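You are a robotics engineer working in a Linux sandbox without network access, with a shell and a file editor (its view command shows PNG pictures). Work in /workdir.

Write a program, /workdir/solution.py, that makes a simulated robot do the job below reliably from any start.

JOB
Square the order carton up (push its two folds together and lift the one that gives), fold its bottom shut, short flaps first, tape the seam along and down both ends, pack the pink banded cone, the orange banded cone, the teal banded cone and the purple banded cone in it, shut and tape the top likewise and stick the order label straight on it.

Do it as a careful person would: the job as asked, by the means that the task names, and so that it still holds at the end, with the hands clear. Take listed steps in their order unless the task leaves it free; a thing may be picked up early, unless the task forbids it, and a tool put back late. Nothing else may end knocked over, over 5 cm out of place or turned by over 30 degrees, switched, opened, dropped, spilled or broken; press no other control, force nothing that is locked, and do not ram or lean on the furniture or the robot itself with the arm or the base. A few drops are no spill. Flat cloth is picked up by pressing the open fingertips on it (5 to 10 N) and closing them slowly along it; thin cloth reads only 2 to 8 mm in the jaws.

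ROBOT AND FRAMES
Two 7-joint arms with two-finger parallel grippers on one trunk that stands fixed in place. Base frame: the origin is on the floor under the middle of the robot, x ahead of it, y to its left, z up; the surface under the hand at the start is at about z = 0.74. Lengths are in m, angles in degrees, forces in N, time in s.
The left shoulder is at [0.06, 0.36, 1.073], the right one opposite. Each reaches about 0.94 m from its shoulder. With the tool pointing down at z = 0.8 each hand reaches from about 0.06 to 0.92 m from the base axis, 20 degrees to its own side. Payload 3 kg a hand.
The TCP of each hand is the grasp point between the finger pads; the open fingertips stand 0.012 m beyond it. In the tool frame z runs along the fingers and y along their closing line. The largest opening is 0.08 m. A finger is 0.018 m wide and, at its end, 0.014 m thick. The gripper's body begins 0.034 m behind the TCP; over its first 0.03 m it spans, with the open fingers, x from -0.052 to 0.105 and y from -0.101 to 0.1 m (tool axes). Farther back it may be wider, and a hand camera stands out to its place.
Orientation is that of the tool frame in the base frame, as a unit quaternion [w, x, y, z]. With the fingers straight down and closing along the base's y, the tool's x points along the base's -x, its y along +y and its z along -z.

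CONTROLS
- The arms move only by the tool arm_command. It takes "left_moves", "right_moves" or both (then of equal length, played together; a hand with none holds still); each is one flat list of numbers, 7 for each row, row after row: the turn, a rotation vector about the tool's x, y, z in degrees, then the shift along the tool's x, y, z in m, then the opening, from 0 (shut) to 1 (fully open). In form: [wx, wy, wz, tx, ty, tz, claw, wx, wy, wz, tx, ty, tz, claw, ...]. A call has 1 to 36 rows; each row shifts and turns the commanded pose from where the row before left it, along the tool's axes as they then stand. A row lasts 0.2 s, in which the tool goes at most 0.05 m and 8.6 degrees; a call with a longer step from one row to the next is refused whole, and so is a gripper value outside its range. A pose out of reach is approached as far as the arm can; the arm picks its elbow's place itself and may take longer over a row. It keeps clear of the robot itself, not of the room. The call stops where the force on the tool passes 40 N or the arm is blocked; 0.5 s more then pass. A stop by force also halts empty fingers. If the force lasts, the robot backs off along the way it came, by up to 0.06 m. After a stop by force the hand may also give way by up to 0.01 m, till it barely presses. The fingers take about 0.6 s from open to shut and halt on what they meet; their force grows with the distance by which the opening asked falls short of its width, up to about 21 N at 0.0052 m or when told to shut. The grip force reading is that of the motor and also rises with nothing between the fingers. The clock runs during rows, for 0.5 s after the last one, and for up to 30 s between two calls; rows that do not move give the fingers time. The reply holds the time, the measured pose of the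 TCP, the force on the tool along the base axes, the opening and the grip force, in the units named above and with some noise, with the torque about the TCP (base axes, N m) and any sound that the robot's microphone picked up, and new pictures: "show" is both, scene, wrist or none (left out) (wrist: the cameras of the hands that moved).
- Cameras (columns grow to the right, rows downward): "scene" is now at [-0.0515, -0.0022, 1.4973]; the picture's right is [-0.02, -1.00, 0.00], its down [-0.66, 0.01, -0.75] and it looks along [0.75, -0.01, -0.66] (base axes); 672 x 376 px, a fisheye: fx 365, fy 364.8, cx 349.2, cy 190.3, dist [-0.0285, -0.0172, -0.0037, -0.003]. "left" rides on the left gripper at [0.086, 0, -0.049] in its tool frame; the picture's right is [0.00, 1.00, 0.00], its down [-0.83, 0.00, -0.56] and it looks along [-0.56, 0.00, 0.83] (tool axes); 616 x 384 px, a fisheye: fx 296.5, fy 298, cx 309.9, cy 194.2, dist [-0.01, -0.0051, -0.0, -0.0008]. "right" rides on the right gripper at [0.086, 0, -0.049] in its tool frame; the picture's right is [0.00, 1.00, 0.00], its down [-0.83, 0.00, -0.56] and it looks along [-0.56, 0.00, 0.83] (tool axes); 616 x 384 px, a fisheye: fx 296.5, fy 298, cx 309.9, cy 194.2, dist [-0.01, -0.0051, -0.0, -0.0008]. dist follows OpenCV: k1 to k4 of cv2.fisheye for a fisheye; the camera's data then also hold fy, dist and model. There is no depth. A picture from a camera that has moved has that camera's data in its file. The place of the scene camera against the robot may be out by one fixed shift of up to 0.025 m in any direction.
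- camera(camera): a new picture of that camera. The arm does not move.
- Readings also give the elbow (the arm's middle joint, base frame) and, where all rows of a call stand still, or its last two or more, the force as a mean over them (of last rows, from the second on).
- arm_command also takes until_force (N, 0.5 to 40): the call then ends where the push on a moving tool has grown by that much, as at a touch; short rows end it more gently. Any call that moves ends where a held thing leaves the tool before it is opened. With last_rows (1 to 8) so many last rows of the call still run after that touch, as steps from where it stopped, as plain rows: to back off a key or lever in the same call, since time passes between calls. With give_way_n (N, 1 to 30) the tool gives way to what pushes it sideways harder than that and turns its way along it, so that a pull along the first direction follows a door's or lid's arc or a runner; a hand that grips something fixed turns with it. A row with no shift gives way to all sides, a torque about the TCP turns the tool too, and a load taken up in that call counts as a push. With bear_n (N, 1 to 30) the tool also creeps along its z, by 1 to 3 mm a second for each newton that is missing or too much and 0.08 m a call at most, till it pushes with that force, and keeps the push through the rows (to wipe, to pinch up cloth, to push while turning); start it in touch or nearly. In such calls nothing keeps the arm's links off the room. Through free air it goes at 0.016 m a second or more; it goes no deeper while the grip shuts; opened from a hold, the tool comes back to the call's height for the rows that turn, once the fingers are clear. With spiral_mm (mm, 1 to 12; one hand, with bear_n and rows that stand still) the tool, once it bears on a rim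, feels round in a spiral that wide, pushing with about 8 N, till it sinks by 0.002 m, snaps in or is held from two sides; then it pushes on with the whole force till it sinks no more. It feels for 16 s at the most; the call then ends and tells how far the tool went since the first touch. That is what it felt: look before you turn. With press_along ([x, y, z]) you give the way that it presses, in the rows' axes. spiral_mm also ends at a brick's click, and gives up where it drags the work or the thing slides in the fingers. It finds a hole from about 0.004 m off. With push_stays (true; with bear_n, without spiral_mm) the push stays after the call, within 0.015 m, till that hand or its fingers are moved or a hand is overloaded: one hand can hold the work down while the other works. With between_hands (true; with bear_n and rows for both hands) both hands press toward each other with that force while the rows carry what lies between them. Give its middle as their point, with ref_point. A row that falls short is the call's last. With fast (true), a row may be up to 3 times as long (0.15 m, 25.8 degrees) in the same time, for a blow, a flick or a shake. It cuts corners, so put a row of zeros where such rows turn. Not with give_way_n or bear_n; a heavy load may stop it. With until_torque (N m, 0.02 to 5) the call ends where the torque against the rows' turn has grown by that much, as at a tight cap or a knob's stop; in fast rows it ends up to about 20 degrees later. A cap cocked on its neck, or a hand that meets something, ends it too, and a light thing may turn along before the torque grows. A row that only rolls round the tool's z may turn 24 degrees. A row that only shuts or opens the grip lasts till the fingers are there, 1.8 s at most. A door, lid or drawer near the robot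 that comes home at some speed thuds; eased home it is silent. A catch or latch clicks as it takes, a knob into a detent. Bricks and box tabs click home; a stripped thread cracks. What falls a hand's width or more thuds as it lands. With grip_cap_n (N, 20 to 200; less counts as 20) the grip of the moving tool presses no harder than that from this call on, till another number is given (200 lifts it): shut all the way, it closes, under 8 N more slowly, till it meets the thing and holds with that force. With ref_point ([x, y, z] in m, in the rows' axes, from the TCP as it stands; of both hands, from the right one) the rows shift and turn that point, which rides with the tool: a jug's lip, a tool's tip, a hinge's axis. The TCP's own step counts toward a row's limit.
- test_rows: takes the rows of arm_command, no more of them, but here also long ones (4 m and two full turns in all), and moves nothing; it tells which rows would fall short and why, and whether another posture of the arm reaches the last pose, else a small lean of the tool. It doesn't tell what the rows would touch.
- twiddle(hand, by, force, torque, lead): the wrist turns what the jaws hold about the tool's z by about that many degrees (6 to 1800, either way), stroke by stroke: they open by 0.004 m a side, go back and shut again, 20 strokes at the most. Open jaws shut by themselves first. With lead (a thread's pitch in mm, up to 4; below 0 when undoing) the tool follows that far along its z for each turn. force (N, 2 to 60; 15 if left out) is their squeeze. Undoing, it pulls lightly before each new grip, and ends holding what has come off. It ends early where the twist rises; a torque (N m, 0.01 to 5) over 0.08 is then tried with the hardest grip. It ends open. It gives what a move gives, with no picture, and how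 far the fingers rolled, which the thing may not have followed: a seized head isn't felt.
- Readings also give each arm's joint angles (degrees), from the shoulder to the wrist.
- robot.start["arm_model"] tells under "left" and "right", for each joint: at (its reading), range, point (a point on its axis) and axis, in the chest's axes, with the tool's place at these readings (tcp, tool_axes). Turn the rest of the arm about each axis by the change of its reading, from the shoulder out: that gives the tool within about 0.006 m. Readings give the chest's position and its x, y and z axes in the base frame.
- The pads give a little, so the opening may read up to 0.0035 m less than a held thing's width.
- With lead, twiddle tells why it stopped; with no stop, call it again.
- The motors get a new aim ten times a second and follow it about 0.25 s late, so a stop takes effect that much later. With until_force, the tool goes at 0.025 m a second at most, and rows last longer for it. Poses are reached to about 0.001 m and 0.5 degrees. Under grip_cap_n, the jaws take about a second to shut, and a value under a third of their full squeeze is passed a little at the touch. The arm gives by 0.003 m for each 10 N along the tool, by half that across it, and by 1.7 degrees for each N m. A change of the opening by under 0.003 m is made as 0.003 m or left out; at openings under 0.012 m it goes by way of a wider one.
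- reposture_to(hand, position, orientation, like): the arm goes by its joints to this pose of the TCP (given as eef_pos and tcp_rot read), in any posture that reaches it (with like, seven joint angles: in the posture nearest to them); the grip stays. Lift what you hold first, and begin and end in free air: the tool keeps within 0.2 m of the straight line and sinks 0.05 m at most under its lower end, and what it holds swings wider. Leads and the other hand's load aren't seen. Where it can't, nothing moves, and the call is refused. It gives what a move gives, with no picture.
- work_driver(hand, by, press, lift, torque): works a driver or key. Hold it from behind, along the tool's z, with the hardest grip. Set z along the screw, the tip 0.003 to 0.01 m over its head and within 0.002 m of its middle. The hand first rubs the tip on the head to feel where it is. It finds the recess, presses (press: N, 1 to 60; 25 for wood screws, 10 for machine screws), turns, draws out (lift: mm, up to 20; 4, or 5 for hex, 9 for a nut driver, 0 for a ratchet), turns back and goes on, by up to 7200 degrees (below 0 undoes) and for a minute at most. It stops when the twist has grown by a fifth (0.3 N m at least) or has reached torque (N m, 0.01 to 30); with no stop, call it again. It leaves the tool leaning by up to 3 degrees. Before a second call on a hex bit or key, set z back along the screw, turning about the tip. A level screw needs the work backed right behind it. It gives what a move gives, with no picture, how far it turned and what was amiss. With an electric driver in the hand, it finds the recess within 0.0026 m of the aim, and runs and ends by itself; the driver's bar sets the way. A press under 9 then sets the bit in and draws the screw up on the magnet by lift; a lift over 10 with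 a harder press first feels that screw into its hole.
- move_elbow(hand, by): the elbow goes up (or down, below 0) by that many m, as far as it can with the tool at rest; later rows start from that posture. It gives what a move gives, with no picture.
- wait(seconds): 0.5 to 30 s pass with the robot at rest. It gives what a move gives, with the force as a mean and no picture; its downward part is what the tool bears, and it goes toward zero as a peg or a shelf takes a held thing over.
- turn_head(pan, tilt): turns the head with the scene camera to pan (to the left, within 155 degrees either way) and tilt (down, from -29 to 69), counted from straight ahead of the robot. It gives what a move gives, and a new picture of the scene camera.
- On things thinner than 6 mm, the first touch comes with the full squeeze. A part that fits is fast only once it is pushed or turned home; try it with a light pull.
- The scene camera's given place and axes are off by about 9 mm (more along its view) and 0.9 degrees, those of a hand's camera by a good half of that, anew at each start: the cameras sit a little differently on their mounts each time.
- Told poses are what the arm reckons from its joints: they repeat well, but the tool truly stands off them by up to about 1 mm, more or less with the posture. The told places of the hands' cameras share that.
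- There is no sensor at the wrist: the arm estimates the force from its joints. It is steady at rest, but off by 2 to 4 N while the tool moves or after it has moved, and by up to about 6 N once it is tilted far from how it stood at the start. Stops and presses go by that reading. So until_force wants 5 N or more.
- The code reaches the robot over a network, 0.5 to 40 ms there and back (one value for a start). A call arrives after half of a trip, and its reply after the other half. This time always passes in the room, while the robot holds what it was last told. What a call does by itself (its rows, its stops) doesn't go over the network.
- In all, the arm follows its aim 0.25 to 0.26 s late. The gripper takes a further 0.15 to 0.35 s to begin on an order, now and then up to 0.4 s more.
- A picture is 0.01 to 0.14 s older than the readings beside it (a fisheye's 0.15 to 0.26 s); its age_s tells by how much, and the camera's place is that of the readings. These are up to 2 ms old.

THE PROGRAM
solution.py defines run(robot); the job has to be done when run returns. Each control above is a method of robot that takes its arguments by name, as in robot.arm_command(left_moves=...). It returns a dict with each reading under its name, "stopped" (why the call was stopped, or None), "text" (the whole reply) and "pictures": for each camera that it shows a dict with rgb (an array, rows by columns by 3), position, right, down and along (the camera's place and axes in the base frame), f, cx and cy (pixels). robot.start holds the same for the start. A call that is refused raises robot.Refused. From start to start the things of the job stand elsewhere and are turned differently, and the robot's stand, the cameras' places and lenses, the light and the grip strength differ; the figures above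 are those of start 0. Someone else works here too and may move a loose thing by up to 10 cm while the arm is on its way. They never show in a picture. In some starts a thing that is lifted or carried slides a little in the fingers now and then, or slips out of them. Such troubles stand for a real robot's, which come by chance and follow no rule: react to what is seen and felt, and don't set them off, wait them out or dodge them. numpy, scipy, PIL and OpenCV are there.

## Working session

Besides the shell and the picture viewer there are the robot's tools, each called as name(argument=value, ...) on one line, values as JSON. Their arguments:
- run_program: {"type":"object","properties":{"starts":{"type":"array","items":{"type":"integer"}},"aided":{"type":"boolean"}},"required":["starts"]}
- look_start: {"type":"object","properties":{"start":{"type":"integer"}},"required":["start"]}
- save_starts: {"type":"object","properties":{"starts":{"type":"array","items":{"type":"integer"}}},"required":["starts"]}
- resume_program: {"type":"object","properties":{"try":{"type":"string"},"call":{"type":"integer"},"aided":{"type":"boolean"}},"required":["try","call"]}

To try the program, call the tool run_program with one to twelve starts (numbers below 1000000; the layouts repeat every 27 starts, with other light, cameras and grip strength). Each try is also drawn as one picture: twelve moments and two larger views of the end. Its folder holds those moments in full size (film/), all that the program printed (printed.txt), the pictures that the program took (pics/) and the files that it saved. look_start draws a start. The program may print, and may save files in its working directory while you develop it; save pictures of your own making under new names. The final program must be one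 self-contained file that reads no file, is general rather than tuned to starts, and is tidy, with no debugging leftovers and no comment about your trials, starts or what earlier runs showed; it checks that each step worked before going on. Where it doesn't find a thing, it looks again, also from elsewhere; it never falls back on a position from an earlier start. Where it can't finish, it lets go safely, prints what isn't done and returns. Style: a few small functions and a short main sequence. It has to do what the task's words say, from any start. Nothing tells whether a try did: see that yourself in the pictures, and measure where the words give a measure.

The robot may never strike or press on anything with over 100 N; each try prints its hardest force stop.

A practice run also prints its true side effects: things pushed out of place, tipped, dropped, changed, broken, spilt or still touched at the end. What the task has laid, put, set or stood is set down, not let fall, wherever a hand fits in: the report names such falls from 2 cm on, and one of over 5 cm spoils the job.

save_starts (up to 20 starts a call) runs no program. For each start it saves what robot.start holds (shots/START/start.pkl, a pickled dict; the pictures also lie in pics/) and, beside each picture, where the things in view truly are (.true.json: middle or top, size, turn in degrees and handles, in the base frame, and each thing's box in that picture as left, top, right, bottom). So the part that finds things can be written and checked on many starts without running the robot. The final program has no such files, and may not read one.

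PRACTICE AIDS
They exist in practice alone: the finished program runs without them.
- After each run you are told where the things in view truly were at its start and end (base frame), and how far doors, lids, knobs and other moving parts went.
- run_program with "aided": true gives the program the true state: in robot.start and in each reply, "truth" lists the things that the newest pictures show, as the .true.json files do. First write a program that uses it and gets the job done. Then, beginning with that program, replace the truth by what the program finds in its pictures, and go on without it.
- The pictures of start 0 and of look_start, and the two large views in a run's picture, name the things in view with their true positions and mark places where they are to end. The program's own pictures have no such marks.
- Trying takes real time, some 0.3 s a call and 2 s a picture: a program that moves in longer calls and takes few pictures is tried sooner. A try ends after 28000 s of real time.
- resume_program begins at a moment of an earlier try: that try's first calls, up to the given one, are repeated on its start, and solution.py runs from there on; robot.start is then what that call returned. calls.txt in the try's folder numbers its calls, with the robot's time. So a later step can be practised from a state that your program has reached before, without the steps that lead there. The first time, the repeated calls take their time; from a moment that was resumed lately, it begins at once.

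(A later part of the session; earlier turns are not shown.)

```bash
cd /workdir; cat src/a_core.py src/d_paths.py
```

```text
"""Squares up the order carton, tapes its bottom, packs four cones, tapes its top and labels it."""
from collections import namedtuple
from contextlib import suppress
from functools import reduce
from itertools import combinations

import cv2
import numpy as np
from scipy import ndimage, optimize
from scipy.spatial.transform import Rotation

X, Y, Z = np.eye(3)
SIDE = {"left": 1, "right": -1}
TABLE = 0.74
CRUISE = 1.13                    # a hand at this height clears everything on the table
TIP = 0.012                      # the fingertips stand this far beyond the TCP
LENS = np.array([0.086, 0, -0.049])
LENS_AXES = np.array([[0, -0.8268, -0.5625], [1, 0, 0], [0, -0.5625, 0.8268]])


class Failed(Exception):
    """A step could not be done."""


# ---------------------------------------------------------------- geometry

def vec(*values):
    return np.array(values, float)


def unit(v):
    return np.asarray(v, float) / np.linalg.norm(v)


def sin(degrees):
    return np.sin(np.radians(degrees))


def cos(degrees):
    return np.cos(np.radians(degrees))


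def rot(axis, degrees):
    return Rotation.from_rotvec(unit(axis) * np.radians(degrees)).as_matrix()


def frame(z, x):
    """The tool's axes with the fingers along z and the camera's side toward x."""
    z = unit(z)
    x = unit(x - z * np.dot(x, z))
    return np.column_stack([x, np.cross(z, x), z])


def tip_pose(point, axes):
    return point - TIP * axes[:, 2], axes


def raised(pose, by):
    return pose[0] + Z * by, pose[1]


def pair(*poses):
    """A path of the left hand about a thing's middle, with the right hand opposite."""
    half = rot(Z, 180)
    return {"left": list(poses), "right": [(half @ point, half @ axes) for point, axes in poses]}


def above(paths, by):
    """The first pose of each path, raised."""
    return {hand: [raised(path[0], by)] for hand, path in paths.items()}


def joined(*parts):
    return {hand: [pose for part in parts for pose in part.get(hand, [])] for hand in SIDE
            if any(hand in part for part in parts)}


def view_pose(eye, target, down):
    """The tool's pose that has its camera at eye, looking at target."""
    along = unit(target - eye)
    down = unit(down - along * np.dot(down, along))
    axes = np.column_stack([np.cross(down, along), down, along]) @ LENS_AXES.T
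    return eye - axes @ LENS, frame(axes[:, 2], axes[:, 0])


class Spot(namedtuple("Spot", "x y yaw z", defaults=(0.0, TABLE))):
    """A level frame: s is its forward axis and t the one to its left."""

    @property
    def s(self):
        return vec(cos(self.yaw), sin(self.yaw), 0)

    @property
    def t(self):
        return vec(-sin(self.yaw), cos(self.yaw), 0)

    def at(self, s=0.0, t=0.0, z=0.0):
        return vec(self.x, self.y, self.z + z) + self.s * s + self.t * t

    def place(self, points):
        return self.at() + np.asarray(points) @ np.array([self.s, self.t, Z])

    def local(self, points):
        return (np.asarray(points) - self.at()) @ np.array([self.s, self.t, Z]).T

    def pose(self, pose):
        return self.place(pose[0]), rot(Z, self.yaw) @ pose[1]

    def paths(self, paths):
        return {hand: [self.pose(pose) for pose in path] for hand, path in paths.items()}

    def shifted(self, s=0.0, t=0.0, turn=0.0, z=0.0):
        return Spot(*self.at(s, t)[:2], self.yaw + turn, self.z + z)

    def toward(self, other, part):
        return Spot(*(vec(*self) * (1 - part) + vec(*other) * part))

    def near(self, other, distance, degrees):
        return np.hypot(self.x - other.x, self.y - other.y) < distance and abs(self.yaw - other.yaw) < degrees


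def between(start, end, count):
    return [start.toward(end, part) for part in np.linspace(0, 1, count + 1)[1:]]


# ---------------------------------------------------------------- the robot

class Arm:
    """The kinematics of one arm, to choose a posture that lasts through a whole path."""

    def __init__(self, start, hand):
        model, chest = start["arm_model"][hand], np.array(start["chest position"])
        self.home, self.limits = np.array(model["at"]), np.array(model["range"]) + [4, -4]
        self.points, self.axes = np.array(model["point"]) + chest, np.array([unit(a) for a in model["axis"]])
        self.tool = np.array(model["tcp"]) + chest, np.array(model["tool_axes"]).T

    def forward(self, joints):
        turn, shift, points, axes = np.eye(3), np.zeros(3), [], []
        steps = Rotation.from_rotvec(self.axes * np.radians(joints - self.home)[:, None]).as_matrix()
        for axis, point, step in zip(self.axes, self.points, steps):
            points.append(turn @ point + shift)
            axes.append(turn @ axis)
            turn, shift = turn @ step, shift + turn @ (point - step @ point)
        return turn @ self.tool[0] + shift, turn @ self.tool[1], np.array(points), np.array(axes)

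    def inverse(self, pose, joints):
        for _ in range(30):
            tcp, tool, points, axes = self.forward(joints)
            error = np.r_[pose[0] - tcp, 0.3 * Rotation.from_matrix(pose[1] @ tool.T).as_rotvec()]
            jacobian = np.vstack([np.cross(axes, tcp - points).T, 0.3 * axes.T])
            inverse = jacobian.T @ np.linalg.inv(jacobian @ jacobian.T + 1e-4 * np.eye(6))
            elbow_up = vec(0, 0, -0.3 * np.radians(joints[2]), 0, 0, 0, 0)
            step = np.degrees(inverse @ error + (np.eye(7) - inverse @ jacobian) @ elbow_up)
            joints = np.clip(joints + step * min(1, 25 / (np.abs(step).max() + 1e-9)), *self.limits.T)
            if np.abs(step).max() < 0.2:
                break
        return joints, np.linalg.norm(error)

    def posture(self, path):
        """The joint angles at the path's first pose from which the rest is the easiest."""
        choices = []
        for seed in ((10, 15, 0, 115, roll, 60, spin) for roll in (-90, 0, 90) for spin in (-150, -45, 60)):
            joints = first = self.inverse(path[0], vec(*seed))[0]
            cost = 0
            for pose in path:
                joints, error = self.inverse(pose, joints)
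                margin = min((joints - self.limits[:, 0]).min(), (self.limits[:, 1] - joints).min())
                cost += 100 * error + (abs(joints[2]) + abs(joints[4])) / 300 + max(0, 16 - margin) / 30
            choices.append((cost, list(first)))
        return min(choices)[1]


class Bot:
    """The robot, moved by poses (position, axes) in the base frame."""

    def __init__(self, robot):
        self.robot, self.reply, self.heard = robot, robot.start, ""
        self.arms = {hand: Arm(robot.start, hand) for hand in SIDE}
        self.aim = {hand: self.pose(hand) for hand in SIDE}
        self.claw = {hand: min(1.0, self.opening(hand) / 0.08) for hand in SIDE}
        self.mount = {hand: np.zeros(6) for hand in SIDE}
        self.white = {hand: np.zeros(3) for hand in SIDE}
        self.pinning = None      # the hand that has to stay where it is, holding flaps down

    def pose(self, hand):
        w, *xyz = self.reply[hand + "_tcp_rot"]
        return vec(*self.reply[hand + "_eef_pos"]), Rotation.from_quat([*xyz, w]).as_matrix()

    def force(self, hand):
        return vec(*self.reply[hand + "_force"])

    def opening(self, hand):
        return self.reply[hand + "_opening"]

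    def lag(self, hand):
        """How far the hand stands off its commanded place."""
        return self.pose(hand)[0] - self.aim[hand][0]

    def call(self, control, **arguments):
        self.reply = getattr(self.robot, control)(**arguments)
        self.heard += "".join(line for line in self.reply["text"].splitlines() if line.startswith("heard"))
        return not self.reply["stopped"]

    def rows(self, paths, step, turn):
        """Straight paths cut into rows of equal number: for each hand a list of (row, pose after it)."""
        now, rows = dict(self.aim), {hand: [] for hand in paths}
        for goals in zip(*paths.values()):
            legs = {hand: (goal[0] - now[hand][0], Rotation.from_matrix(now[hand][1].T @ goal[1]).as_rotvec())
                    for hand, goal in zip(paths, goals)}
            count = int(max(max(np.linalg.norm(shift) / step, np.degrees(np.linalg.norm(spin)) / turn)
                            for shift, spin in legs.values()) * 0.999) + 1
            for hand, (shift, spin) in legs.items():
                for _ in range(count):
                    position, axes = now[hand]
                    now[hand] = position + shift / count, axes @ Rotation.from_rotvec(spin / count).as_matrix()
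                    rows[hand].append(([*np.degrees(spin / count), *(axes.T @ shift / count), self.claw[hand]], now[hand]))
        return rows

    def move(self, paths, step=0.045, turn=8, claw=None, again=True, **options):
        """Plays a pose or a list of poses for each hand named; False if that was stopped."""
        paths = {hand: path if isinstance(path, list) else [path] for hand, path in paths.items()}
        if claw is not None:
            self.claw.update(dict.fromkeys(paths, claw))
        rows = self.rows(paths, step, turn)
        moves = {hand + "_moves": [float(v) for row, _ in rows[hand][:36] for v in row] for hand in rows}
        free = self.call("arm_command", **moves, **options)
        astray = [hand for hand in rows if not free or hand + " hand out of reach" in self.reply["text"]]
        self.aim.update({hand: self.pose(hand) if hand in astray else rows[hand][:36][-1][1] for hand in rows})
        rest = {hand: [pose for _, pose in rows[hand][36:]] for hand in rows}
        if free and any(rest.values()):
            return self.move(rest, step, turn, **options)
        if free and astray and again:
            return self.move({hand: path[-1] for hand, path in paths.items()}, step, turn, again=False, **options)
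        return free

    def shift(self, shifts, **options):
        return self.move({hand: (self.aim[hand][0] + by, self.aim[hand][1]) for hand, by in shifts.items()}, **options)

    def grip(self, hand, claw):
        self.shift({hand: 0 * Z}, claw=claw)
        return self.opening(hand)

    def clear(self):
        """Takes the hands up and out to their own sides, above everything on the table."""
        self.move({hand: [raised(pose, max(0, CRUISE - pose[0][2])), (self.perch(hand), pose[1])]
                   for hand, pose in self.aim.items() if hand != self.pinning})

    @staticmethod
    def perch(hand, aside=0.27):
        return vec(0.5, aside * SIDE[hand], 1.18)

    def fly(self, paths, claw=None):
        """Goes by way of the perch to the first pose of each path, in a posture that suits the whole path."""
        paths = {hand: path if isinstance(path, list) else [path] for hand, path in paths.items()}
        self.clear()
        for hand, path in paths.items():
            pose = self.perch(hand, 0.27 if len(paths) > 1 else np.clip(path[0][0][1] * SIDE[hand], 0.1, 0.4)), path[0][1]
            x, y, z, w = Rotation.from_matrix(pose[1]).as_quat().tolist()
            try:
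                free = self.call("reposture_to", hand=hand, position=pose[0].tolist(), orientation=[w, x, y, z],
                                 like=[float(v) for v in self.arms[hand].posture([pose] + path)])
                self.aim[hand] = pose if free else self.pose(hand)
            except self.robot.Refused:
                self.move({hand: pose})
        return self.move({hand: path[0] for hand, path in paths.items()}, claw=claw)

    def press(self, ways, force, stiffness, reach):
        """Moves the hands along their ways till they push with that force; False if nothing resists within reach."""
        def push():
            return np.mean([-self.force(hand) @ way for hand, way in ways.items()])

        free, gone = push(), 0
        while push() - free < force - 1.5:
            step = (force - push() + free) / stiffness
            gone += step
            if gone > reach or not self.shift({hand: way * step for hand, way in ways.items()}, step=0.004):
                return False
        return True

    def picture(self, hand):
        self.call("wait", seconds=0.5)
        data = self.robot.camera(camera=hand)["pictures"][hand]
        return Picture(data, self.mount[hand], self.white[hand])


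# ---------------------------------------------------------------- paths, each in the frame of the thing it works on

def slanted(way, degrees, x):
    """The tool's axes with the fingers along a level way, dipped by that much."""
    return frame(way * cos(degrees) - Z * sin(degrees), x)


def footprint(points):
    """Points all round a carton with these corners, below the table's top so that its edge counts too."""
    return np.vstack(outline(*points, points[0], piece=0.09)) * [1, 1, 0] - 0.05 * Z


def drag_paths(up):
    """Shut fingertips on both ends of the flat carton."""
    return pair(tip_pose(vec(0, 0.15, 0.014 + up), rot(X, 8) @ frame(-Z, Y)))


def fold_paths(angle, gap):
    """Fingertips against the folds of the lying carton that is opened by the angle.

    The fingers lean so that the left ones push only the lower sheet and the right ones only the upper."""
    def tip(side, t, z, lean):
        axes = rot(X, lean) @ frame(-Z, Y * side)
        return [tip_pose(vec(0, side * (t + gap), z) + 0.009 * axes[:, 0], axes)]

    palm = max(0, 0.039 - 0.06 * cos(angle) / sin(angle))
    height = 0.15 * sin(angle) + np.interp(angle, (10, 30, 55, 86), (0.002, -0.004, -0.005, -0.013))
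    return {"left": tip(1, 0.183, np.interp(angle, (2, 20), (-0.001, 0.001)), -6),
            "right": tip(-1, 0.033 + 0.15 * cos(angle) + 0.008 * sin(angle) + palm, height, np.interp(angle, (12, 45), (-8, 0)))}


def pinch_pose(angle, side, back=0.0, up=0.0):
    """The hand of that side at the upper bottom flap of the lying carton."""
    axes = slanted(X, 35, Y * side) @ rot(Y, 15)
    return vec(-0.117, 0.12 - 0.15 * cos(angle), 0.012 + 0.15 * sin(angle) + up) - back * axes[:, 2], axes


def stand_path(angle, side):
    point, axes = pinch_pose(angle, side)
    pivot = vec(0.135, point[1], 0)
    return [(pivot + rot(Y, turn) @ (point - pivot) - X * 0.2 * turn / 90 + Z * min(0.015, turn / 1000),
             rot(Y, turn * 55 / 90) @ axes) for turn in np.linspace(7.5, 90, 12)]


def diagonal(angle):
    """Half the standing carton's diagonal between its first folds, and its turn from the long walls."""
    corner = corners(angle, 0)[0]
    return np.linalg.norm(corner), np.degrees(np.arctan2(corner[1], corner[0]))


def corner_pose(angle, gap=0.0):
    """Shut fingertips on a fold of the standing carton, whose diagonal lies along t."""
    return tip_pose(vec(0, diagonal(angle)[0] + 0.002 + gap, 0.16), slanted(-Y, 12, Z))


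def clasp(height, gap, roll=0.0):
    """Fingertips on both long walls, nearly level so that their pads bear, with the hands rolled about t."""
    return {hand: [tip_pose(vec(0, (0.08 + gap) * side, height), rot(Y, roll) @ slanted(-Y * side, 7 * cos(roll), Z))]
            for hand, side in SIDE.items()}


def flap_pose(hinge, out, angle, radius, axes, face, gap=0.0, finger=0):
    """Fingertips on the outer (face 1) or inner (-1) side of a flap that is folded inward by that angle."""
    along, normal = Z * cos(angle) - out * sin(angle), (out * cos(angle) + Z * sin(angle)) * face
    gap += 0.002 + 0.009 * abs(normal @ axes[:, 0]) + 0.007 * abs(normal @ axes[:, 1])
    if face > 0:
        lean = np.degrees(np.arcsin(-axes[:, 2] @ out))
        gap += (FLAP - radius) * np.tan(np.radians(max(0, -angle - lean)))
    return tip_pose(hinge + radius * along + gap * normal + finger * 0.047 * axes[:, 1] * np.sign(axes[:, 1] @ out), axes)


def short_pose(top, angle, face, gap=0.0):
    axes = rot(Y, 5) @ frame(-Z, Y * cos(20) + X * sin(20))
    radius = np.interp(angle, (0, 90, 170), (0.058, 0.04, 0.033))
    return flap_pose(vec(0.107, 0, top - 0.004), X, angle, radius, axes, face, gap, finger=1)


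def long_pose(top, angle, face, gap=0.0):
    axes = slanted(-Y, 27 if face > 0 else 75, Y)
    return flap_pose(vec(0, 0.077, top), Y, angle, np.interp(angle, (0, 90), (0.058, 0.038)), axes, face, gap)


def pin_pose(top, s, t, heading, lean, up):
    """Fingertips on the shut flaps, pointing toward the heading."""
    way = rot(Z, heading) @ X
    return tip_pose(vec(s, t, top + 0.002 + 0.009 * sin(lean) + up), slanted(way, 90 - lean, -way))


ROLLER = vec(0.184, 0.034, 0)    # the tape gun's roller, from the grasp on its handle
HUB = vec(0.0772, -0.027, -0.0246)    # and the middle of its roll's upper face
PRYING = 0.00035                 # the jaws open by this for each degree that the handle is twisted between them
NEAR_END = [(-0.12, -depth, -3) for depth in (0.05, 0.03, 0.01)]    # the roller's places and leans on the end walls
FAR_END = [(0.12, -depth, 58) for depth in (0.012, 0.031, 0.05)]
DROOP = 14                       # the gun's weight turns it in the jaws, by up to twice this
GUN = np.vstack([ring(ROLLER + Z * z, 0.012, 4) for z in (-0.03, 0.03)] + [ring(vec(0.077, -0.026, z), 0.056) for z in (-0.03, 0.03)]
                + [lattice((-0.11, -0.06), (-0.012, 0.012), 0)]) @ rot(Y, DROOP)


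def roller_pose(top, s, z, lean, t=0.0, slide=0.0, droop=DROOP, pry=0.0):
    """The left hand with the gun's roller at s along the seam and z over it, the handle leaning forward.

    The gun has slid along the jaws, drooped between them and pried them apart by the last three."""
    axes = rot(Y, lean) @ frame(-Y, -Z)
    return vec(s, t, top + z) - axes @ (ROLLER + X * slide), axes @ rot(Z, pry) @ rot(Y, droop)


def handle_pose(up=0.0, ahead=0.0):
    """The left hand round the lying gun's handle."""
    return vec(ahead - 0.182, 0.033, 0.03 + up), frame(-Z, X)


def packing_poses(s, t):
    """The axes to take a cone with, and the pose that stands it there with the hand clear of the walls."""
    axes, lean = rot(X, 333 * t - 5) @ frame(-Z, -Y), rot(Y, -7 * np.sign(s))
    return axes, (vec(s, t, 0.008) + lean @ Z * 0.086, lean @ axes)


def label_pose(point, dip):
    return point, slanted(X, dip, -Y) @ rot(Y, 15)


def lay_path():
    """The label's near end, as the label is rolled down beside the seam."""
    steps = [(0.057 - 0.106 * cos(slope), 0.106 * sin(slope), dip) for slope, dip in ((44, 35), (36, 35), (28, 38), (20, 42))]
    return [label_pose(vec(s, -0.037, UPRIGHT + 0.002 + z), dip) for s, z, dip in steps + [(-0.043, 0.03, 48)]]


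Need = namedtuple("Need", "paths body yaws")   # what a step wants room for, and how the carton may be turned for it
BOX = footprint(corners(90, 0))
FLAT = np.vstack(rectangle((-0.135, 0.135), (-0.183, 0.183), 0) + [lattice((-0.06, 0.06), np.linspace(-0.12, 0.12, 4), 0)])
OPENING = Need(joined(fold_paths(2, 0.01), {"right": [pinch_pose(23, -1, 0.05)] + stand_path(23, -1)[::4]}),
               np.vstack([FLAT, lattice((-0.11, 0.09), (-0.07, 0.17), -0.05), vec(-0.02, -0.19, -0.05)]), (-50, 28))
LABELLING = Need(joined({"right": lay_path()}, clasp(0.09, 0.02)), BOX, (-15, 25))
FLIPPING = Need(joined(clasp(0.08, 0.025), clasp(0.08, 0)), BOX, (-12, 20))


def sealing(top):
    first = 0 if top == INVERTED else -55
    gun = {"left": [roller_pose(top, *place) for place in ((-0.13, -0.05, -3), (-0.1, 0.01, 12), (0.125, -0.05, 58))]}
    flaps = pair(raised(short_pose(top, first / 2, 1, 0.012), 0.035), long_pose(top, first, 1, 0.015))
    return Need(joined(gun, flaps, clasp(0.117, 0.015, -180) if top == INVERTED else {}), np.vstack([BOX, swept(gun, GUN)]), (-4, 20))


SQUARING_TURN = 15               # the carton is turned to the right by this much while it is squared


def squaring():
    """In the frame that has the squared carton's diagonal along t."""
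    start, square = Spot(0, 0, SQUARING_TURN, 0), Spot(0, 0, 90 - diagonal(90)[1], 0)
    thin, wide = (Spot(0, 0, 90 - diagonal(angle)[1], 0).place(footprint(corners(angle, 0))) for angle in (22, 125))
    paths = joined(start.paths(pair(corner_pose(22, 0.04))), pair(corner_pose(80, 0.04)),
                   square.paths(pair(raised(short_pose(INVERTED, 0, 1, 0.012), 0.035), short_pose(INVERTED, 170, 1))))
    return Need(paths, np.vstack([start.place(thin), start.place(wide) + 0.06 * Z, wide + 0.06 * Z, square.place(BOX)]), (-35, -10))
```

resume_program(try="077_start119", call=98, aided=true)

```text
start 119: the program ran to its end; ended at 285 s after 117 calls; force stops 1, the hardest at 40 N; side effects: none; picture: runs/078_start119/film.png
truly, at the start (base frame, m): pink banded cone middle [0.427, -0.252, 0.787], turned 176.0 degrees; order carton inside top [0.495, 0.058, 0.819], turned -60.0 degrees; orange banded cone middle [0.565, -0.37, 0.787], turned -93.0 degrees; teal banded cone middle [0.516, -0.248, 0.787], turned 4.0 degrees; purple banded cone middle [0.46, -0.337, 0.787], turned -170.0 degrees; order label middle [0.713, -0.316, 0.815], turned -71.0 degrees; order carton left bottom flap middle [0.445, 0.064, 0.748], turned to 0.0 degrees (shut 90.0, open 0.0); order carton front bottom flap middle [0.457, 0.036, 0.742], turned to -0.0 degrees (shut 90.0, open 0.0); order carton back bottom flap middle [0.532, -0.094, 0.751], turned to 0.0 degrees (shut 90.0, open 0.0); order carton left wall middle [0.528, 0.112, 0.748], turned to 2.0 degrees (shut 90.0, open 0.0); order carton back wall middle [0.617, -0.044, 0.751], turned to 178.0 degrees (shut 90.0, open 0.0); order carton right bottom flap middle [0.55, -0.118, 0.744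], turned to -0.0 degrees (shut 90.0, open 0.0); order carton left top flap middle [0.61, 0.159, 0.748], turned to 0.0 degrees (shut 90.0, open 0.0); order carton front top flap middle [0.629, 0.135, 0.742], turned to -0.0 degrees (shut 90.0, open 0.0); order carton back top flap middle [0.703, 0.005, 0.751], turned to 0.0 degrees (shut 90.0, open 0.0); red tape gun middle [0.617, 0.289, 0.769], turned 0.0 degrees
truly, at the end (base frame, m): order carton inside top [0.482, -0.041, 0.818], turned -108.0 degrees; orange banded cone middle [0.445, -0.547, 0.787], turned -92.0 degrees; teal banded cone middle [0.554, -0.569, 0.787], turned 3.0 degrees; purple banded cone middle [0.514, -0.47, 0.787], turned -171.0 degrees; order label middle [0.713, -0.316, 0.815], turned -71.0 degrees; order carton right wall middle [0.479, -0.229, 0.744], turned to 2.0 degrees (shut 90.0, open 0.0); order carton back wall middle [0.488, -0.201, 0.751], turned to 178.0 degrees (shut 90.0, open 0.0); order carton right top flap middle [0.57, -0.258, 0.744], turned to 0.0 degrees (shut 90.0, open 0.0); order carton right bottom flap middle [0.389, -0.201, 0.744], turned to 0.1 degrees (shut 90.0, open 0.0); order carton left wall middle [0.543, -0.029, 0.748], turned to 2.0 degrees (shut 90.0, open 0.0); order carton back top flap middle [0.583, -0.23, 0.751], turned to 0.0 degrees (shut 90.0, open 0.0); order carton back bottom flap middle [0.394, -0.171, 0.751], turned to 0.0 degrees (shut 90.0, open 0.0); order carton left top flap middle [0.633, -0.058, 0.748], turned to 0.0 degrees (shut 90.0, open 0.0); order carton left bottom flap middle [0.452, 0.0, 0.748], turned to 0.0 degrees (shut 90.0, open 0.0); order carton front top flap middle [0.628, -0.088, 0.742], turned to 0.1 degrees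 (shut 90.0, open 0.0); order carton front bottom flap middle [0.44, -0.028, 0.742], turned to 0.1 degrees (shut 90.0, open 0.0)
truly, parts that move: order carton left bottom flap turns from 90 (shut) to 0 (open) degrees: 0 at the start, 0 to 0 on the way, 0 at the end; order carton front bottom flap turns from 90 (shut) to 0 (open) degrees: -0 at the start, -0 to 0.1 on the way, 0.1 at the end; order carton back bottom flap turns from 90 (shut) to 0 (open) degrees: 0 at the start, 0 to 0 on the way, 0 at the end; order carton left wall turns from 90 (shut) to 0 (open) degrees: 2 at the start, 2 to 5.3 on the way, 2 at the end; order carton back wall turns from 90 (shut) to 0 (open) degrees: 178 at the start, 174.7 to 178 on the way, 178 at the end; order carton right bottom flap turns from 90 (shut) to 0 (open) degrees: -0 at the start, -0 to 0.1 on the way, 0.1 at the end; order carton left top flap turns from 90 (shut) to 0 (open) degrees: 0 at the start, 0 to 0 on the way, 0 at the end; order carton front top flap turns from 90 (shut) to 0 (open) degrees: -0 at the start, -0 to 0.1 on the way, 0.1 at the end
```

```bash
cd /workdir; cat src/e_steps.py src/c_room.py src/g_main.py src/t1.py
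```

```text
# ---------------------------------------------------------------- the steps

BENCH = Spot(0.56, 0.06, 10)     # where both arms work best on the carton, if there is room


def must(condition, what):
    if not condition:
        raise Failed(what)


def attempts(what, count=3):
    """Tries to be left by a return or break once the step has worked."""
    yield from range(count)
    raise Failed(what)


def lift_for(room, body, start, end):
    """How high a body must be carried from one spot to another."""
    tries = np.array([[*spot[:3], 0] for spot in between(start, end, 10)])
    return 0.025 if room.gaps(spread_out(body, tries), ["edge"]).min() > 0.012 else 0.092


def pick_cone(room, colour, height, choices, goal):
    """Takes a cone by its yarn, with the choice of the tool's axes that suits best, and lifts it."""
    bot = room.bot

    def tightness(axes):
        gap = room.gaps(start.at(z=height) + HAND @ axes.T, [colour, "edge"]).min()
        return np.exp(-min(gap, 0.02) / 0.009) + room.strain(vec(*start[:3], 0)[None], {"right": [(Z * 0.19, axes)]})[0]

    for _ in attempts("the %s cone could not be taken" % colour, 4):
        start = room.spots[colour]
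        axes = min(choices, key=lambda axes: round(tightness(axes), 1))
        bot.fly({"right": [(start.at(z=0.19), axes), (start.at(z=height), axes), (goal.at(z=0.2), axes)]}, claw=0.85)
        spot = room.approach(colour, "right", lambda spot: (spot.at(z=0.14), axes))
        if not spot.near(start, 0.03, 180) or not bot.move({"right": (spot.at(z=height), axes)}, until_force=7):
            continue
        if 0.025 < bot.grip("right", 0) < 0.045 and bot.shift({"right": Z * 0.115}) and bot.opening("right") > 0.025:
            return axes
        bot.grip("right", 0.85)


def put_cone(bot, pose, claw, height):
    """Carries the held cone at that height over its place and lowers it there; False if it was lost on the way."""
    over = raised(pose, height)
    up = raised(bot.aim["right"], over[0][2] - bot.aim["right"][0][2])
    held = bot.move({"right": [up, over, raised(pose, 0.03)]}) and bot.opening("right") > 0.025
    if held:
        bot.move({"right": raised(pose, -0.001)}, until_force=6)
    bot.grip("right", claw)
    bot.shift({"right": Z * height})
    return held


def free_places(room):
    """Bare places on the table's right end, apart from each other."""
    grid, places = level_grid(TABLE, 0.01, (room.spots["edge"].x, 0.85), (-0.8, -0.3)), []
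    bare = np.nan_to_num([picture.sample(grid, "wood") for picture in room.pictures]).max(0)
    free = (ndimage.distance_transform_edt(np.pad(blur(bare, 1) > 0.5, 1))[1:-1, 1:-1] > 5) & (grid[..., 1] < -0.46)
    for point in sorted(grid[free], key=lambda point: np.linalg.norm((point[:2] - (0.52, -0.47)) * (1, 1.5))):
        others = places + [room.spots[colour] for colour in CONES]
        if not any(other.near(Spot(*point[:2]), 0.105, 180) for other in others):
            places.append(Spot(*point[:2]))
    return places


def clear_bench(room):
    """Stands the cones aside, out of the way of the work on the carton."""
    choices = [rot(Z, turn) @ frame(-Z, -X) for turn in (0, 30, -30, 60, -60, 90, -90)]
    choices += [rot(Z, turn) @ slanted(X, 62, -X) for turn in (25, 0, 50)] + [slanted(-X, 68, -X)]
    places, colours = free_places(room), [colour for colour in CONES if room.spots[colour].y > -0.46]
    must(len(places) >= len(colours), "there is no room to stand the cones aside")
    for colour, place in zip(sorted(colours, key=lambda colour: room.spots[colour].x + room.spots[colour].y), places):
        for _ in attempts("the %s cone could not be stood aside" % colour):
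            axes = pick_cone(room, colour, 0.075, choices, place)
            if put_cone(room.bot, (place.at(z=0.075), axes), 0.85, 0.12):
                room.spots[colour] = place
                break


def slide_flat(room):
    """Slides the flat carton, under both hands' fingertips, to where its folds can be reached."""
    bot = room.bot
    for attempt in attempts("the flat carton could not be slid into the open", 6):
        spot = room.look("carton", SEARCH["carton"][0]).spot
        goal, cost = room.plan(OPENING, spot)
        if cost(spot) < cost(goal) + 0.15 + 0.05 * attempt ** 2:
            return
        way = room.route(np.vstack([FLAT, lattice([-0.05], (-0.15, 0.15), -0.05)]), spot, goal)
        bot.fly(joined(spot.paths(drag_paths(0.1)), goal.paths(drag_paths(0))), claw=0)
        if bot.move(spot.paths(drag_paths(0)), step=0.03) and all(bot.press({hand: -Z}, 8, 2500, 0.02) for hand in SIDE):
            pressed = {hand: [(spot.local(bot.aim[hand][0]), path[0][1])] for hand, path in drag_paths(0).items()}
            bot.move(joined(*[place.paths(pressed) for place in way]), step=0.012, turn=3)
            room.spots["carton"] = goal


def open_out(room):
    """Pushes the flat carton's folds together and lifts the right one, easing the push as the carton opens."""
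    bot, angle = room.bot, 2
    for attempt in attempts("the carton would not open", 5):
        if angle < 8:
            slide_flat(room)
        spot = room.spots["carton"]
        ready, touch = spot.paths(fold_paths(angle, 0.01)), spot.paths(fold_paths(angle, 0))
        bot.fly(joined(above(ready, 0.12), ready, spot.paths(fold_paths(85, 0))), claw=1)
        bot.move(above(ready, 0.008), step=0.03)
        if bot.move(ready, step=0.001) and bot.move(touch, step=0.004) and \
                bot.press({"left": -spot.t, "right": spot.t}, np.interp(angle, (4, 15), (28 + attempt, 12)), 2900, 0.03):
            pressed = (bot.aim["right"][0] - touch["right"][0][0]) @ spot.t
            arc = [spot.paths(fold_paths(a, np.interp(a - angle, (6, 23), (-pressed, -0.007))))
                   for a in angle + (86 - angle) * np.linspace(0, 1, 25) ** 1.5]
            if bot.move(joined(*arc[:9]), step=0.002) and bot.move(joined(*arc[9:]), step=0.005):
                bot.move({"right": spot.paths(fold_paths(55, 0.012))["right"]}, step=0.008)
        bot.shift({hand: (spot.t * side + Z) * 0.02 for hand, side in SIDE.items()}, step=0.006)
        angle = room.look("carton", lying_shape, (2, 60)).angle
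        if angle > 19:
            return


def stand_up(room):
    """Takes the opened carton by a bottom flap and stands it bottom up where it is to be squared."""
    bot, angle = room.bot, room.angle
    wish = room.plan(sealing(INVERTED), BENCH)[0]
    goal = room.plan(squaring(), Spot(wish.x, wish.y, -25))[0].shifted(turn=SQUARING_TURN + 90 - diagonal(angle)[1])
    for _ in attempts("the opened carton could not be taken"):
        spot = room.spots["carton"]
        hand = "right" if spot.yaw < 40 * spot.y else "left"
        path = [spot.pose(pinch_pose(angle, SIDE[hand], *off)) for off in ((0.05, 0.09), (0.05, 0), (0, 0))]
        swing = [spot.pose(pose) for pose in stand_path(angle, SIDE[hand])]
        hanging = spot.shifted(-0.04 + 0.076 * sin(angle), 0.076 - 0.076 * cos(angle), 90)
        hold = hanging.local(swing[-1][0]) - Z * 0.015, rot(Z, -hanging.yaw) @ swing[-1][1]
        bot.fly({hand: path + swing[::3] + [place.pose(hold) for place in between(hanging, goal, 3)]}, claw=0.6)
        if bot.move({hand: path}, until_force=10) and 0.0015 < bot.grip(hand, 0) < 0.007:
            break
        bot.move({hand: path[::-1]}, claw=0.6)
        angle = room.look("carton", lying_shape, (15, 60)).angle
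    bot.move({hand: swing}, step=0.03)
    lift = lift_for(room, footprint(corners(angle, 0)), hanging, goal)
    bot.move({hand: [place.pose(raised(hold, lift)) for place in [hanging] + between(hanging, goal, 3)]}, step=0.03, turn=5)
    bot.move({hand: goal.pose(raised(hold, -0.002))}, until_force=6)
    bot.grip(hand, 0.5)
    bot.shift({hand: Z * 0.06})
    room.spots["carton"] = goal


def square_up(room):
    """Presses the standing carton's first folds together, past square, till it stays square by itself."""
    bot, past = room.bot, 138
    for attempt in attempts("the carton would not stay square", 5):
        spot, angle = room.look("carton", tube_shape(INVERTED), (20, 120))[:2]
        if angle > 83:
            return
        past += (88 - angle) * (attempt > 0)
        start = spot.shifted(turn=diagonal(angle)[1] - 90)
        end = room.plan(squaring(), Spot(start.x, start.y, -25))[0]
        ready = pair(raised(corner_pose(angle, 0.04), 0.14), corner_pose(angle, 0.04))
        bot.fly(joined(start.paths(ready), end.paths(pair(corner_pose(125)))), claw=0)
        bot.move(start.paths(ready))
        bot.move(start.paths(pair(corner_pose(angle, 0.005))), step=0.015)
        bot.move(start.paths(pair(corner_pose(70))), step=0.005)
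        bot.move(start.paths(pair(corner_pose(120))), step=0.008)
        bot.move(joined(*[place.paths(pair(corner_pose(120))) for place in between(start, end, 4)]), step=0.02, turn=4)
        bot.move(end.paths(pair(corner_pose(past))), step=0.005)
        bot.move(end.paths(pair(corner_pose(80, 0.01), corner_pose(80, 0.04))), step=0.01)
        room.spots["carton"] = end.shifted(turn=90 - diagonal(90)[1])


def transport(room, goal, height, roll=0):
    """Clasps the carton by its long walls and sets it down at the goal; False if it could not be clasped.

    The hands start rolled by roll and end upright."""
    bot, spot = room.bot, room.spots["carton"]
    lift = max(lift_for(room, BOX, spot, goal), 0.1 * bool(roll))
    landing = INVERTED - height if roll else height
    ready = spot.paths(joined(clasp(0.32, 0.04, roll), clasp(height, 0.022, roll)))
    way = joined(*[place.paths(clasp(height + lift, -0.009, roll * (1 - n / 12)))
                   for n, place in enumerate([spot] + between(spot, goal, 12))])
    bot.fly(joined(ready, {hand: path[::3] for hand, path in way.items()}), claw=1)
    clasped = bot.move(ready) and bot.move(spot.paths(clasp(height, -0.009, roll)), step=0.005) and \
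        (bot.lag("left") - bot.lag("right")) @ spot.t > 0.008
    if clasped:
        bot.move(joined(way, goal.paths(clasp(landing + 0.025, -0.009))), step=0.02, turn=6)
        bot.move(goal.paths(clasp(landing - 0.003, -0.009)), until_force=7)
        room.spots["carton"] = goal
    bot.shift({hand: -0.03 * axes[:, 2] for hand, (_, axes) in bot.aim.items()}, step=0.006)
    return clasped


def carry(room, goal, top):
    """Takes the open carton by a long flap and sets it down at the goal."""
    bot, spot = room.bot, room.spots["carton"]
    hold, lift = (vec(0, -0.077, top + 0.057), frame(-Z, -X)), lift_for(room, BOX, spot, goal)
    bot.fly({"right": [spot.pose(raised(hold, 0.07)), goal.pose(hold)]}, claw=0.7)
    if bot.move({"right": spot.pose(hold)}, until_force=7) and 0.0015 < bot.grip("right", 0) < 0.007:
        bot.move({"right": [place.pose(raised(hold, lift)) for place in [spot] + between(spot, goal, 4)]}, step=0.02, turn=4)
        bot.move({"right": goal.pose(hold)}, until_force=6)
        room.spots["carton"] = goal
    bot.grip("right", 0.5)


def bring(room, need, shape, mover, wish=BENCH):
    """Finds the carton and, unless it stands well enough, has mover(goal) take it to where the need is met."""
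    for _ in attempts("the carton could not be brought to a good place", 4):
        spot = room.look("carton", shape, (-10, 90)).spot
        goal, cost = room.plan(need, wish)
        if cost(spot) < cost(goal) + 0.15:
            return spot
        mover(goal)


# ---------------------------------------------------------------- the room

CONES = ("pink", "orange", "teal", "purple")
SEARCH = {"edge": (table_shape, (0.42, 0, 0), (0.18, 0, 0)), "leaflet": (leaflet_shape, (0.85, 0.1, 0), (0.22, 0.3, 25)),
          "gun": (gun_shape, (0.72, 0.3, 0), (0.25, 0.3, 40)), "label": (label_shape, (0.68, -0.1, 0), (0.27, 0.4, 45)),
          "carton": (lambda _: lying_shape(2), (0.6, 0.1, 0), (0.25, 0.3, 45)),
          **{colour: (cone_shape(colour), (0.6, -0.1, 0), (0.35, 0.65, 0)) for colour in CONES}}
BLOCKS = {"edge": [(-1, -0.045, -2, 2, -1, -0.04)], "leaflet": [(0, 0.3, -0.21, 0.21, -1, 0.268)],
          "gun": [(-0.295, -0.15, 0.01, 0.06, -1, 0.046), (-0.16, -0.05, 0.004, 0.114, -1, 0.058),
                  (-0.06, 0.012, -0.012, 0.04, -1, 0.058)],
          "label": [(-0.034, 0.086, -0.059, 0.059, -1, 0.076), (-0.057, 0, -0.038, 0.038, 0.065, 0.076)],
          "lane": [(-0.2, -0.04, -0.11, 0.06, -1, -0.04)],
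          **{colour: [(-0.021, 0.021, -0.021, 0.021, -1, 0.095)] for colour in CONES}}
HAND = np.vstack([lattice((-0.01, 0.01), (-0.056, 0.056), TIP), lattice((-0.024, 0.024), np.linspace(-0.1, 0.1, 7), -0.034),
                  lattice([-0.052], (-0.035, 0, 0.035), -0.045), lattice([0.086], (-0.025, 0.025), -0.049),
                  lattice([0.105], (-0.025, 0.025), -0.067), ring(-0.13 * Z, 0.05, 6), ring(-0.22 * Z, 0.06, 6)])


def clear_fit(fit):
    return fit.cover > 0.5 and fit.sharpness > 0.3


def swept(paths, body=HAND):
    return np.vstack([point + body @ axes.T for path in paths.values() for point, axes in path])


class Room:
    """Where each thing was last seen, and the search for places with room to work."""

    def __init__(self, bot):
        self.bot, self.spots, self.pictures, self.angle = bot, {}, [], 0

    def survey(self, shift):
        """Pictures of the whole table, from three sides with each hand, as (hand, camera's data)."""
        views, shots = {}, []
        for hand, side in SIDE.items():
            eyes = [((0.43, 0.25, 1.27), (0.64, 0.22), X), ((0.55, 0.42, 1.2), (0.58, 0.15), -Y * side),
                    ((0.5, 0.12, 1.16), (0.62, 0.32), X * 0.6 + Y * side * 0.8)]
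            views[hand] = [view_pose((vec(*eye) + shift) * [1, side, 1], (vec(*target, TABLE) + shift) * [1, side, 1], down)
                           for eye, target, down in (eyes if side > 0 else [eyes[0], eyes[2], eyes[1]])]
        self.bot.fly(views, claw=1)
        for poses in zip(*views.values()):
            self.bot.move(dict(zip(views, poses)))
            shots += [(hand, self.bot.picture(hand).data) for hand in SIDE]
        return shots

    def find_all(self):
        for shift in (vec(0, 0, 0), vec(0.08, 0.1, 0), vec(-0.04, 0.05, 0.03)):
            shots = self.survey(shift)
            if not self.spots:
                calibrate(self.bot, shots)
            pictures = [Picture(data, self.bot.mount[hand], self.bot.white[hand]) for hand, data in shots]
            fits = {name: locate(pictures, *search) for name, search in SEARCH.items() if name not in self.spots}
            self.spots.update({name: fit.spot for name, fit in fits.items() if clear_fit(fit)})
            if len(self.spots) == len(SEARCH):
                self.pictures = pictures
                return
        raise Failed("not found: " + ", ".join(set(SEARCH) - set(self.spots)))

    def look(self, name, shape, angles=(90, 90), hands=SIDE, reach=0.13):
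        """Finds a thing anew about where it should be, from other sides too if it isn't plain to see."""
        guess, pictures = self.spots[name], []
        for back, aside in ((0.08, 0.22), (0.0, 0.3), (0.18, 0.16)):
            self.bot.fly({hand: view_pose(vec(guess.x - back, guess.y + aside * SIDE[hand], 1.25),
                                          vec(guess.x + 0.06, guess.y, 0.85), X) for hand in hands})
            pictures += [self.bot.picture(hand) for hand in hands]
            fit = locate(pictures, shape, guess, (reach, reach, 40), angles)
            if clear_fit(fit):
                self.spots[name], self.pictures, self.angle = fit.spot, pictures, fit.angle
                return fit
        raise Failed("the " + name + " is not to be seen as it should be")

    def approach(self, name, hand, hover, shape=None):
        """Takes the hand to hover(spot) over a thing and follows it till it is seen to stay there."""
        shape = shape or SEARCH[name][0]
        for _ in range(5):
            spot = self.spots[name]
            self.bot.move({hand: hover(spot)})
            fit = locate([self.bot.picture(hand)], shape, spot, (0.12, 0.12, 0 if name in CONES else 30))
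            if not clear_fit(fit):
                self.look(name, shape, hands=[hand], reach=0.25)
                self.bot.fly({hand: hover(self.spots[name])})
                continue
            self.spots[name] = fit.spot
            if fit.spot.near(spot, 0.008, 4):
                return fit.spot
        raise Failed("the " + name + " doesn't stay in sight")

    def gaps(self, points, without=()):
        """For each block that stands on the table, how near the points (last axis but one) come to it."""
        gaps = []
        for name, blocks in BLOCKS.items():
            if name in self.spots and name not in without:
                s, t, z = np.moveaxis(self.spots[name].local(points).astype(np.float32), -1, 0)
                if name == "leaflet":
                    s = s - LEAFLET_SLOPE * np.maximum(z, 0)
                gaps += [reduce(np.maximum, (s0 - s, s - s1, t0 - t, t - t1, z0 - z, z - z1)).min(-1)
                         for s0, s1, t0, t1, z0, z1 in blocks]
        return np.array(gaps)

    def crowding(self, tries, body):
        """How tight it is for the body's points at each try: about 1 where something touches."""
        return np.exp(np.minimum(-self.gaps(spread_out(body, tries), CONES) / 0.009, 5)).sum(0)

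    def strain(self, tries, paths):
        """How near the paths at each try come to the arms' reach, near or far: about 1 at its end."""
        cost = 0
        for hand, path in paths.items():
            tips, wrists = (spread_out(np.array([point - back * axes[:, 2] for point, axes in path]), tries) for back in (0, 0.207))
            arms, fingers = wrists - self.bot.arms[hand].points[1], (tips - wrists) / 0.207
            reach = np.hypot((arms * fingers).sum(-1), np.linalg.norm(np.cross(arms, fingers), axis=-1) - 0.088)
            beyond = np.max([0.222 - reach, reach - 0.725, 0.17 - wrists[..., 0]], (0, 2))
            cost += np.exp(np.minimum(beyond / 0.015, 5))
        return cost

    def plan(self, need, wish):
        """The spot near the wished one that best meets a need, and the cost of any spot."""
        body = np.unique(np.round(np.vstack([need.body, swept(need.paths)]) / 0.004), axis=0) * 0.004

        def cost(tries):
            total = self.crowding(tries, body) + self.strain(tries, need.paths)
            total += 0.3 * ((tries[:, 2] - np.mean(need.yaws)) / np.ptp(need.yaws) * 2) ** 4
            return total + np.linalg.norm((tries[:, :3] - wish[:3]) / [0.5, 0.5, 150], axis=1)

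        best = anneal(lambda tries, _: -cost(tries), vec(0.38, -0.2, need.yaws[0], 0), vec(0.7, 0.21, need.yaws[1], 0), 4000)
        return Spot(*best[:3]), lambda spot: cost(vec(*spot[:3], 0)[None])[0]

    def route(self, body, start, goal):
        """Spots on the way from start to goal, bent so that the body slides clear of everything."""
        line, parts = np.array(between(start, goal, 10))[:, None], np.linspace(0.1, 1, 10)[:, None, None]

        def ways(bends):
            return line + 4 * parts * (1 - parts) * bends

        def score(bends, _):
            tight = self.crowding(ways(bends).reshape(-1, 4), body).reshape(10, -1).mean(0)
            return -tight - np.linalg.norm(bends / [0.5, 0.5, 150, 1], axis=1)

        return [Spot(*way[0]) for way in ways(anneal(score, -vec(0.1, 0.1, 20, 0), vec(0.1, 0.1, 20, 0), 500))]


# ---------------------------------------------------------------- the job

def begin_bottom(room):
    """The short flaps keep the carton square while it is taken to where it can be taped."""
    fold_short(room, INVERTED)
    bring(room, sealing(INVERTED), flaps_shape(INVERTED, Y), lambda goal: carry(room, goal, INVERTED))


def pack_all(room):
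    for colour, place in zip(CONES, PLACES):
        pack(room, colour, place)


def let_go(room):
    """Lays the gun down if it is in the hand, opens both hands and takes them up."""
    bot = room.bot
    bot.pinning = None
    with suppress(Failed):
        if bot.claw["left"] == 0 and bot.opening("left") > 0.018:
            put_gun(room)
    bot.shift(dict.fromkeys(SIDE, 0 * Z), claw=0.6)
    bot.clear()


STEPS = (("find the things", Room.find_all),
         ("stand the cones aside", clear_bench),
         ("open the carton out", open_out),
         ("stand it up", stand_up),
         ("square it", square_up),
         ("fold the short bottom flaps", begin_bottom),
         ("shut and tape the bottom", lambda room: seal(room, INVERTED)),
         ("turn the carton over", turn_over),
         ("open its top wide", splay),
         ("pack the cones", pack_all),
         ("shut and tape the top", lambda room: seal(room, UPRIGHT)),
         ("stick the label on", stick_label))


def run(robot):
    room = Room(Bot(robot))
    for number, (_, step) in enumerate(STEPS):
        try:
            step(room)
        except (Failed, robot.Refused) as trouble:
            print("Stopped: %s. Not done: %s." % (trouble, ", ".join(name for name, _ in STEPS[number:])))
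            break
    let_go(room)
KEYS = 'find bench open stand square short bottom flip splay pack top label'.split()
STEPS = [(k, f) for k, (_, f) in zip(KEYS, STEPS)] + [('end', let_go)]
def run(robot): dev_run(robot, STEPS)
```

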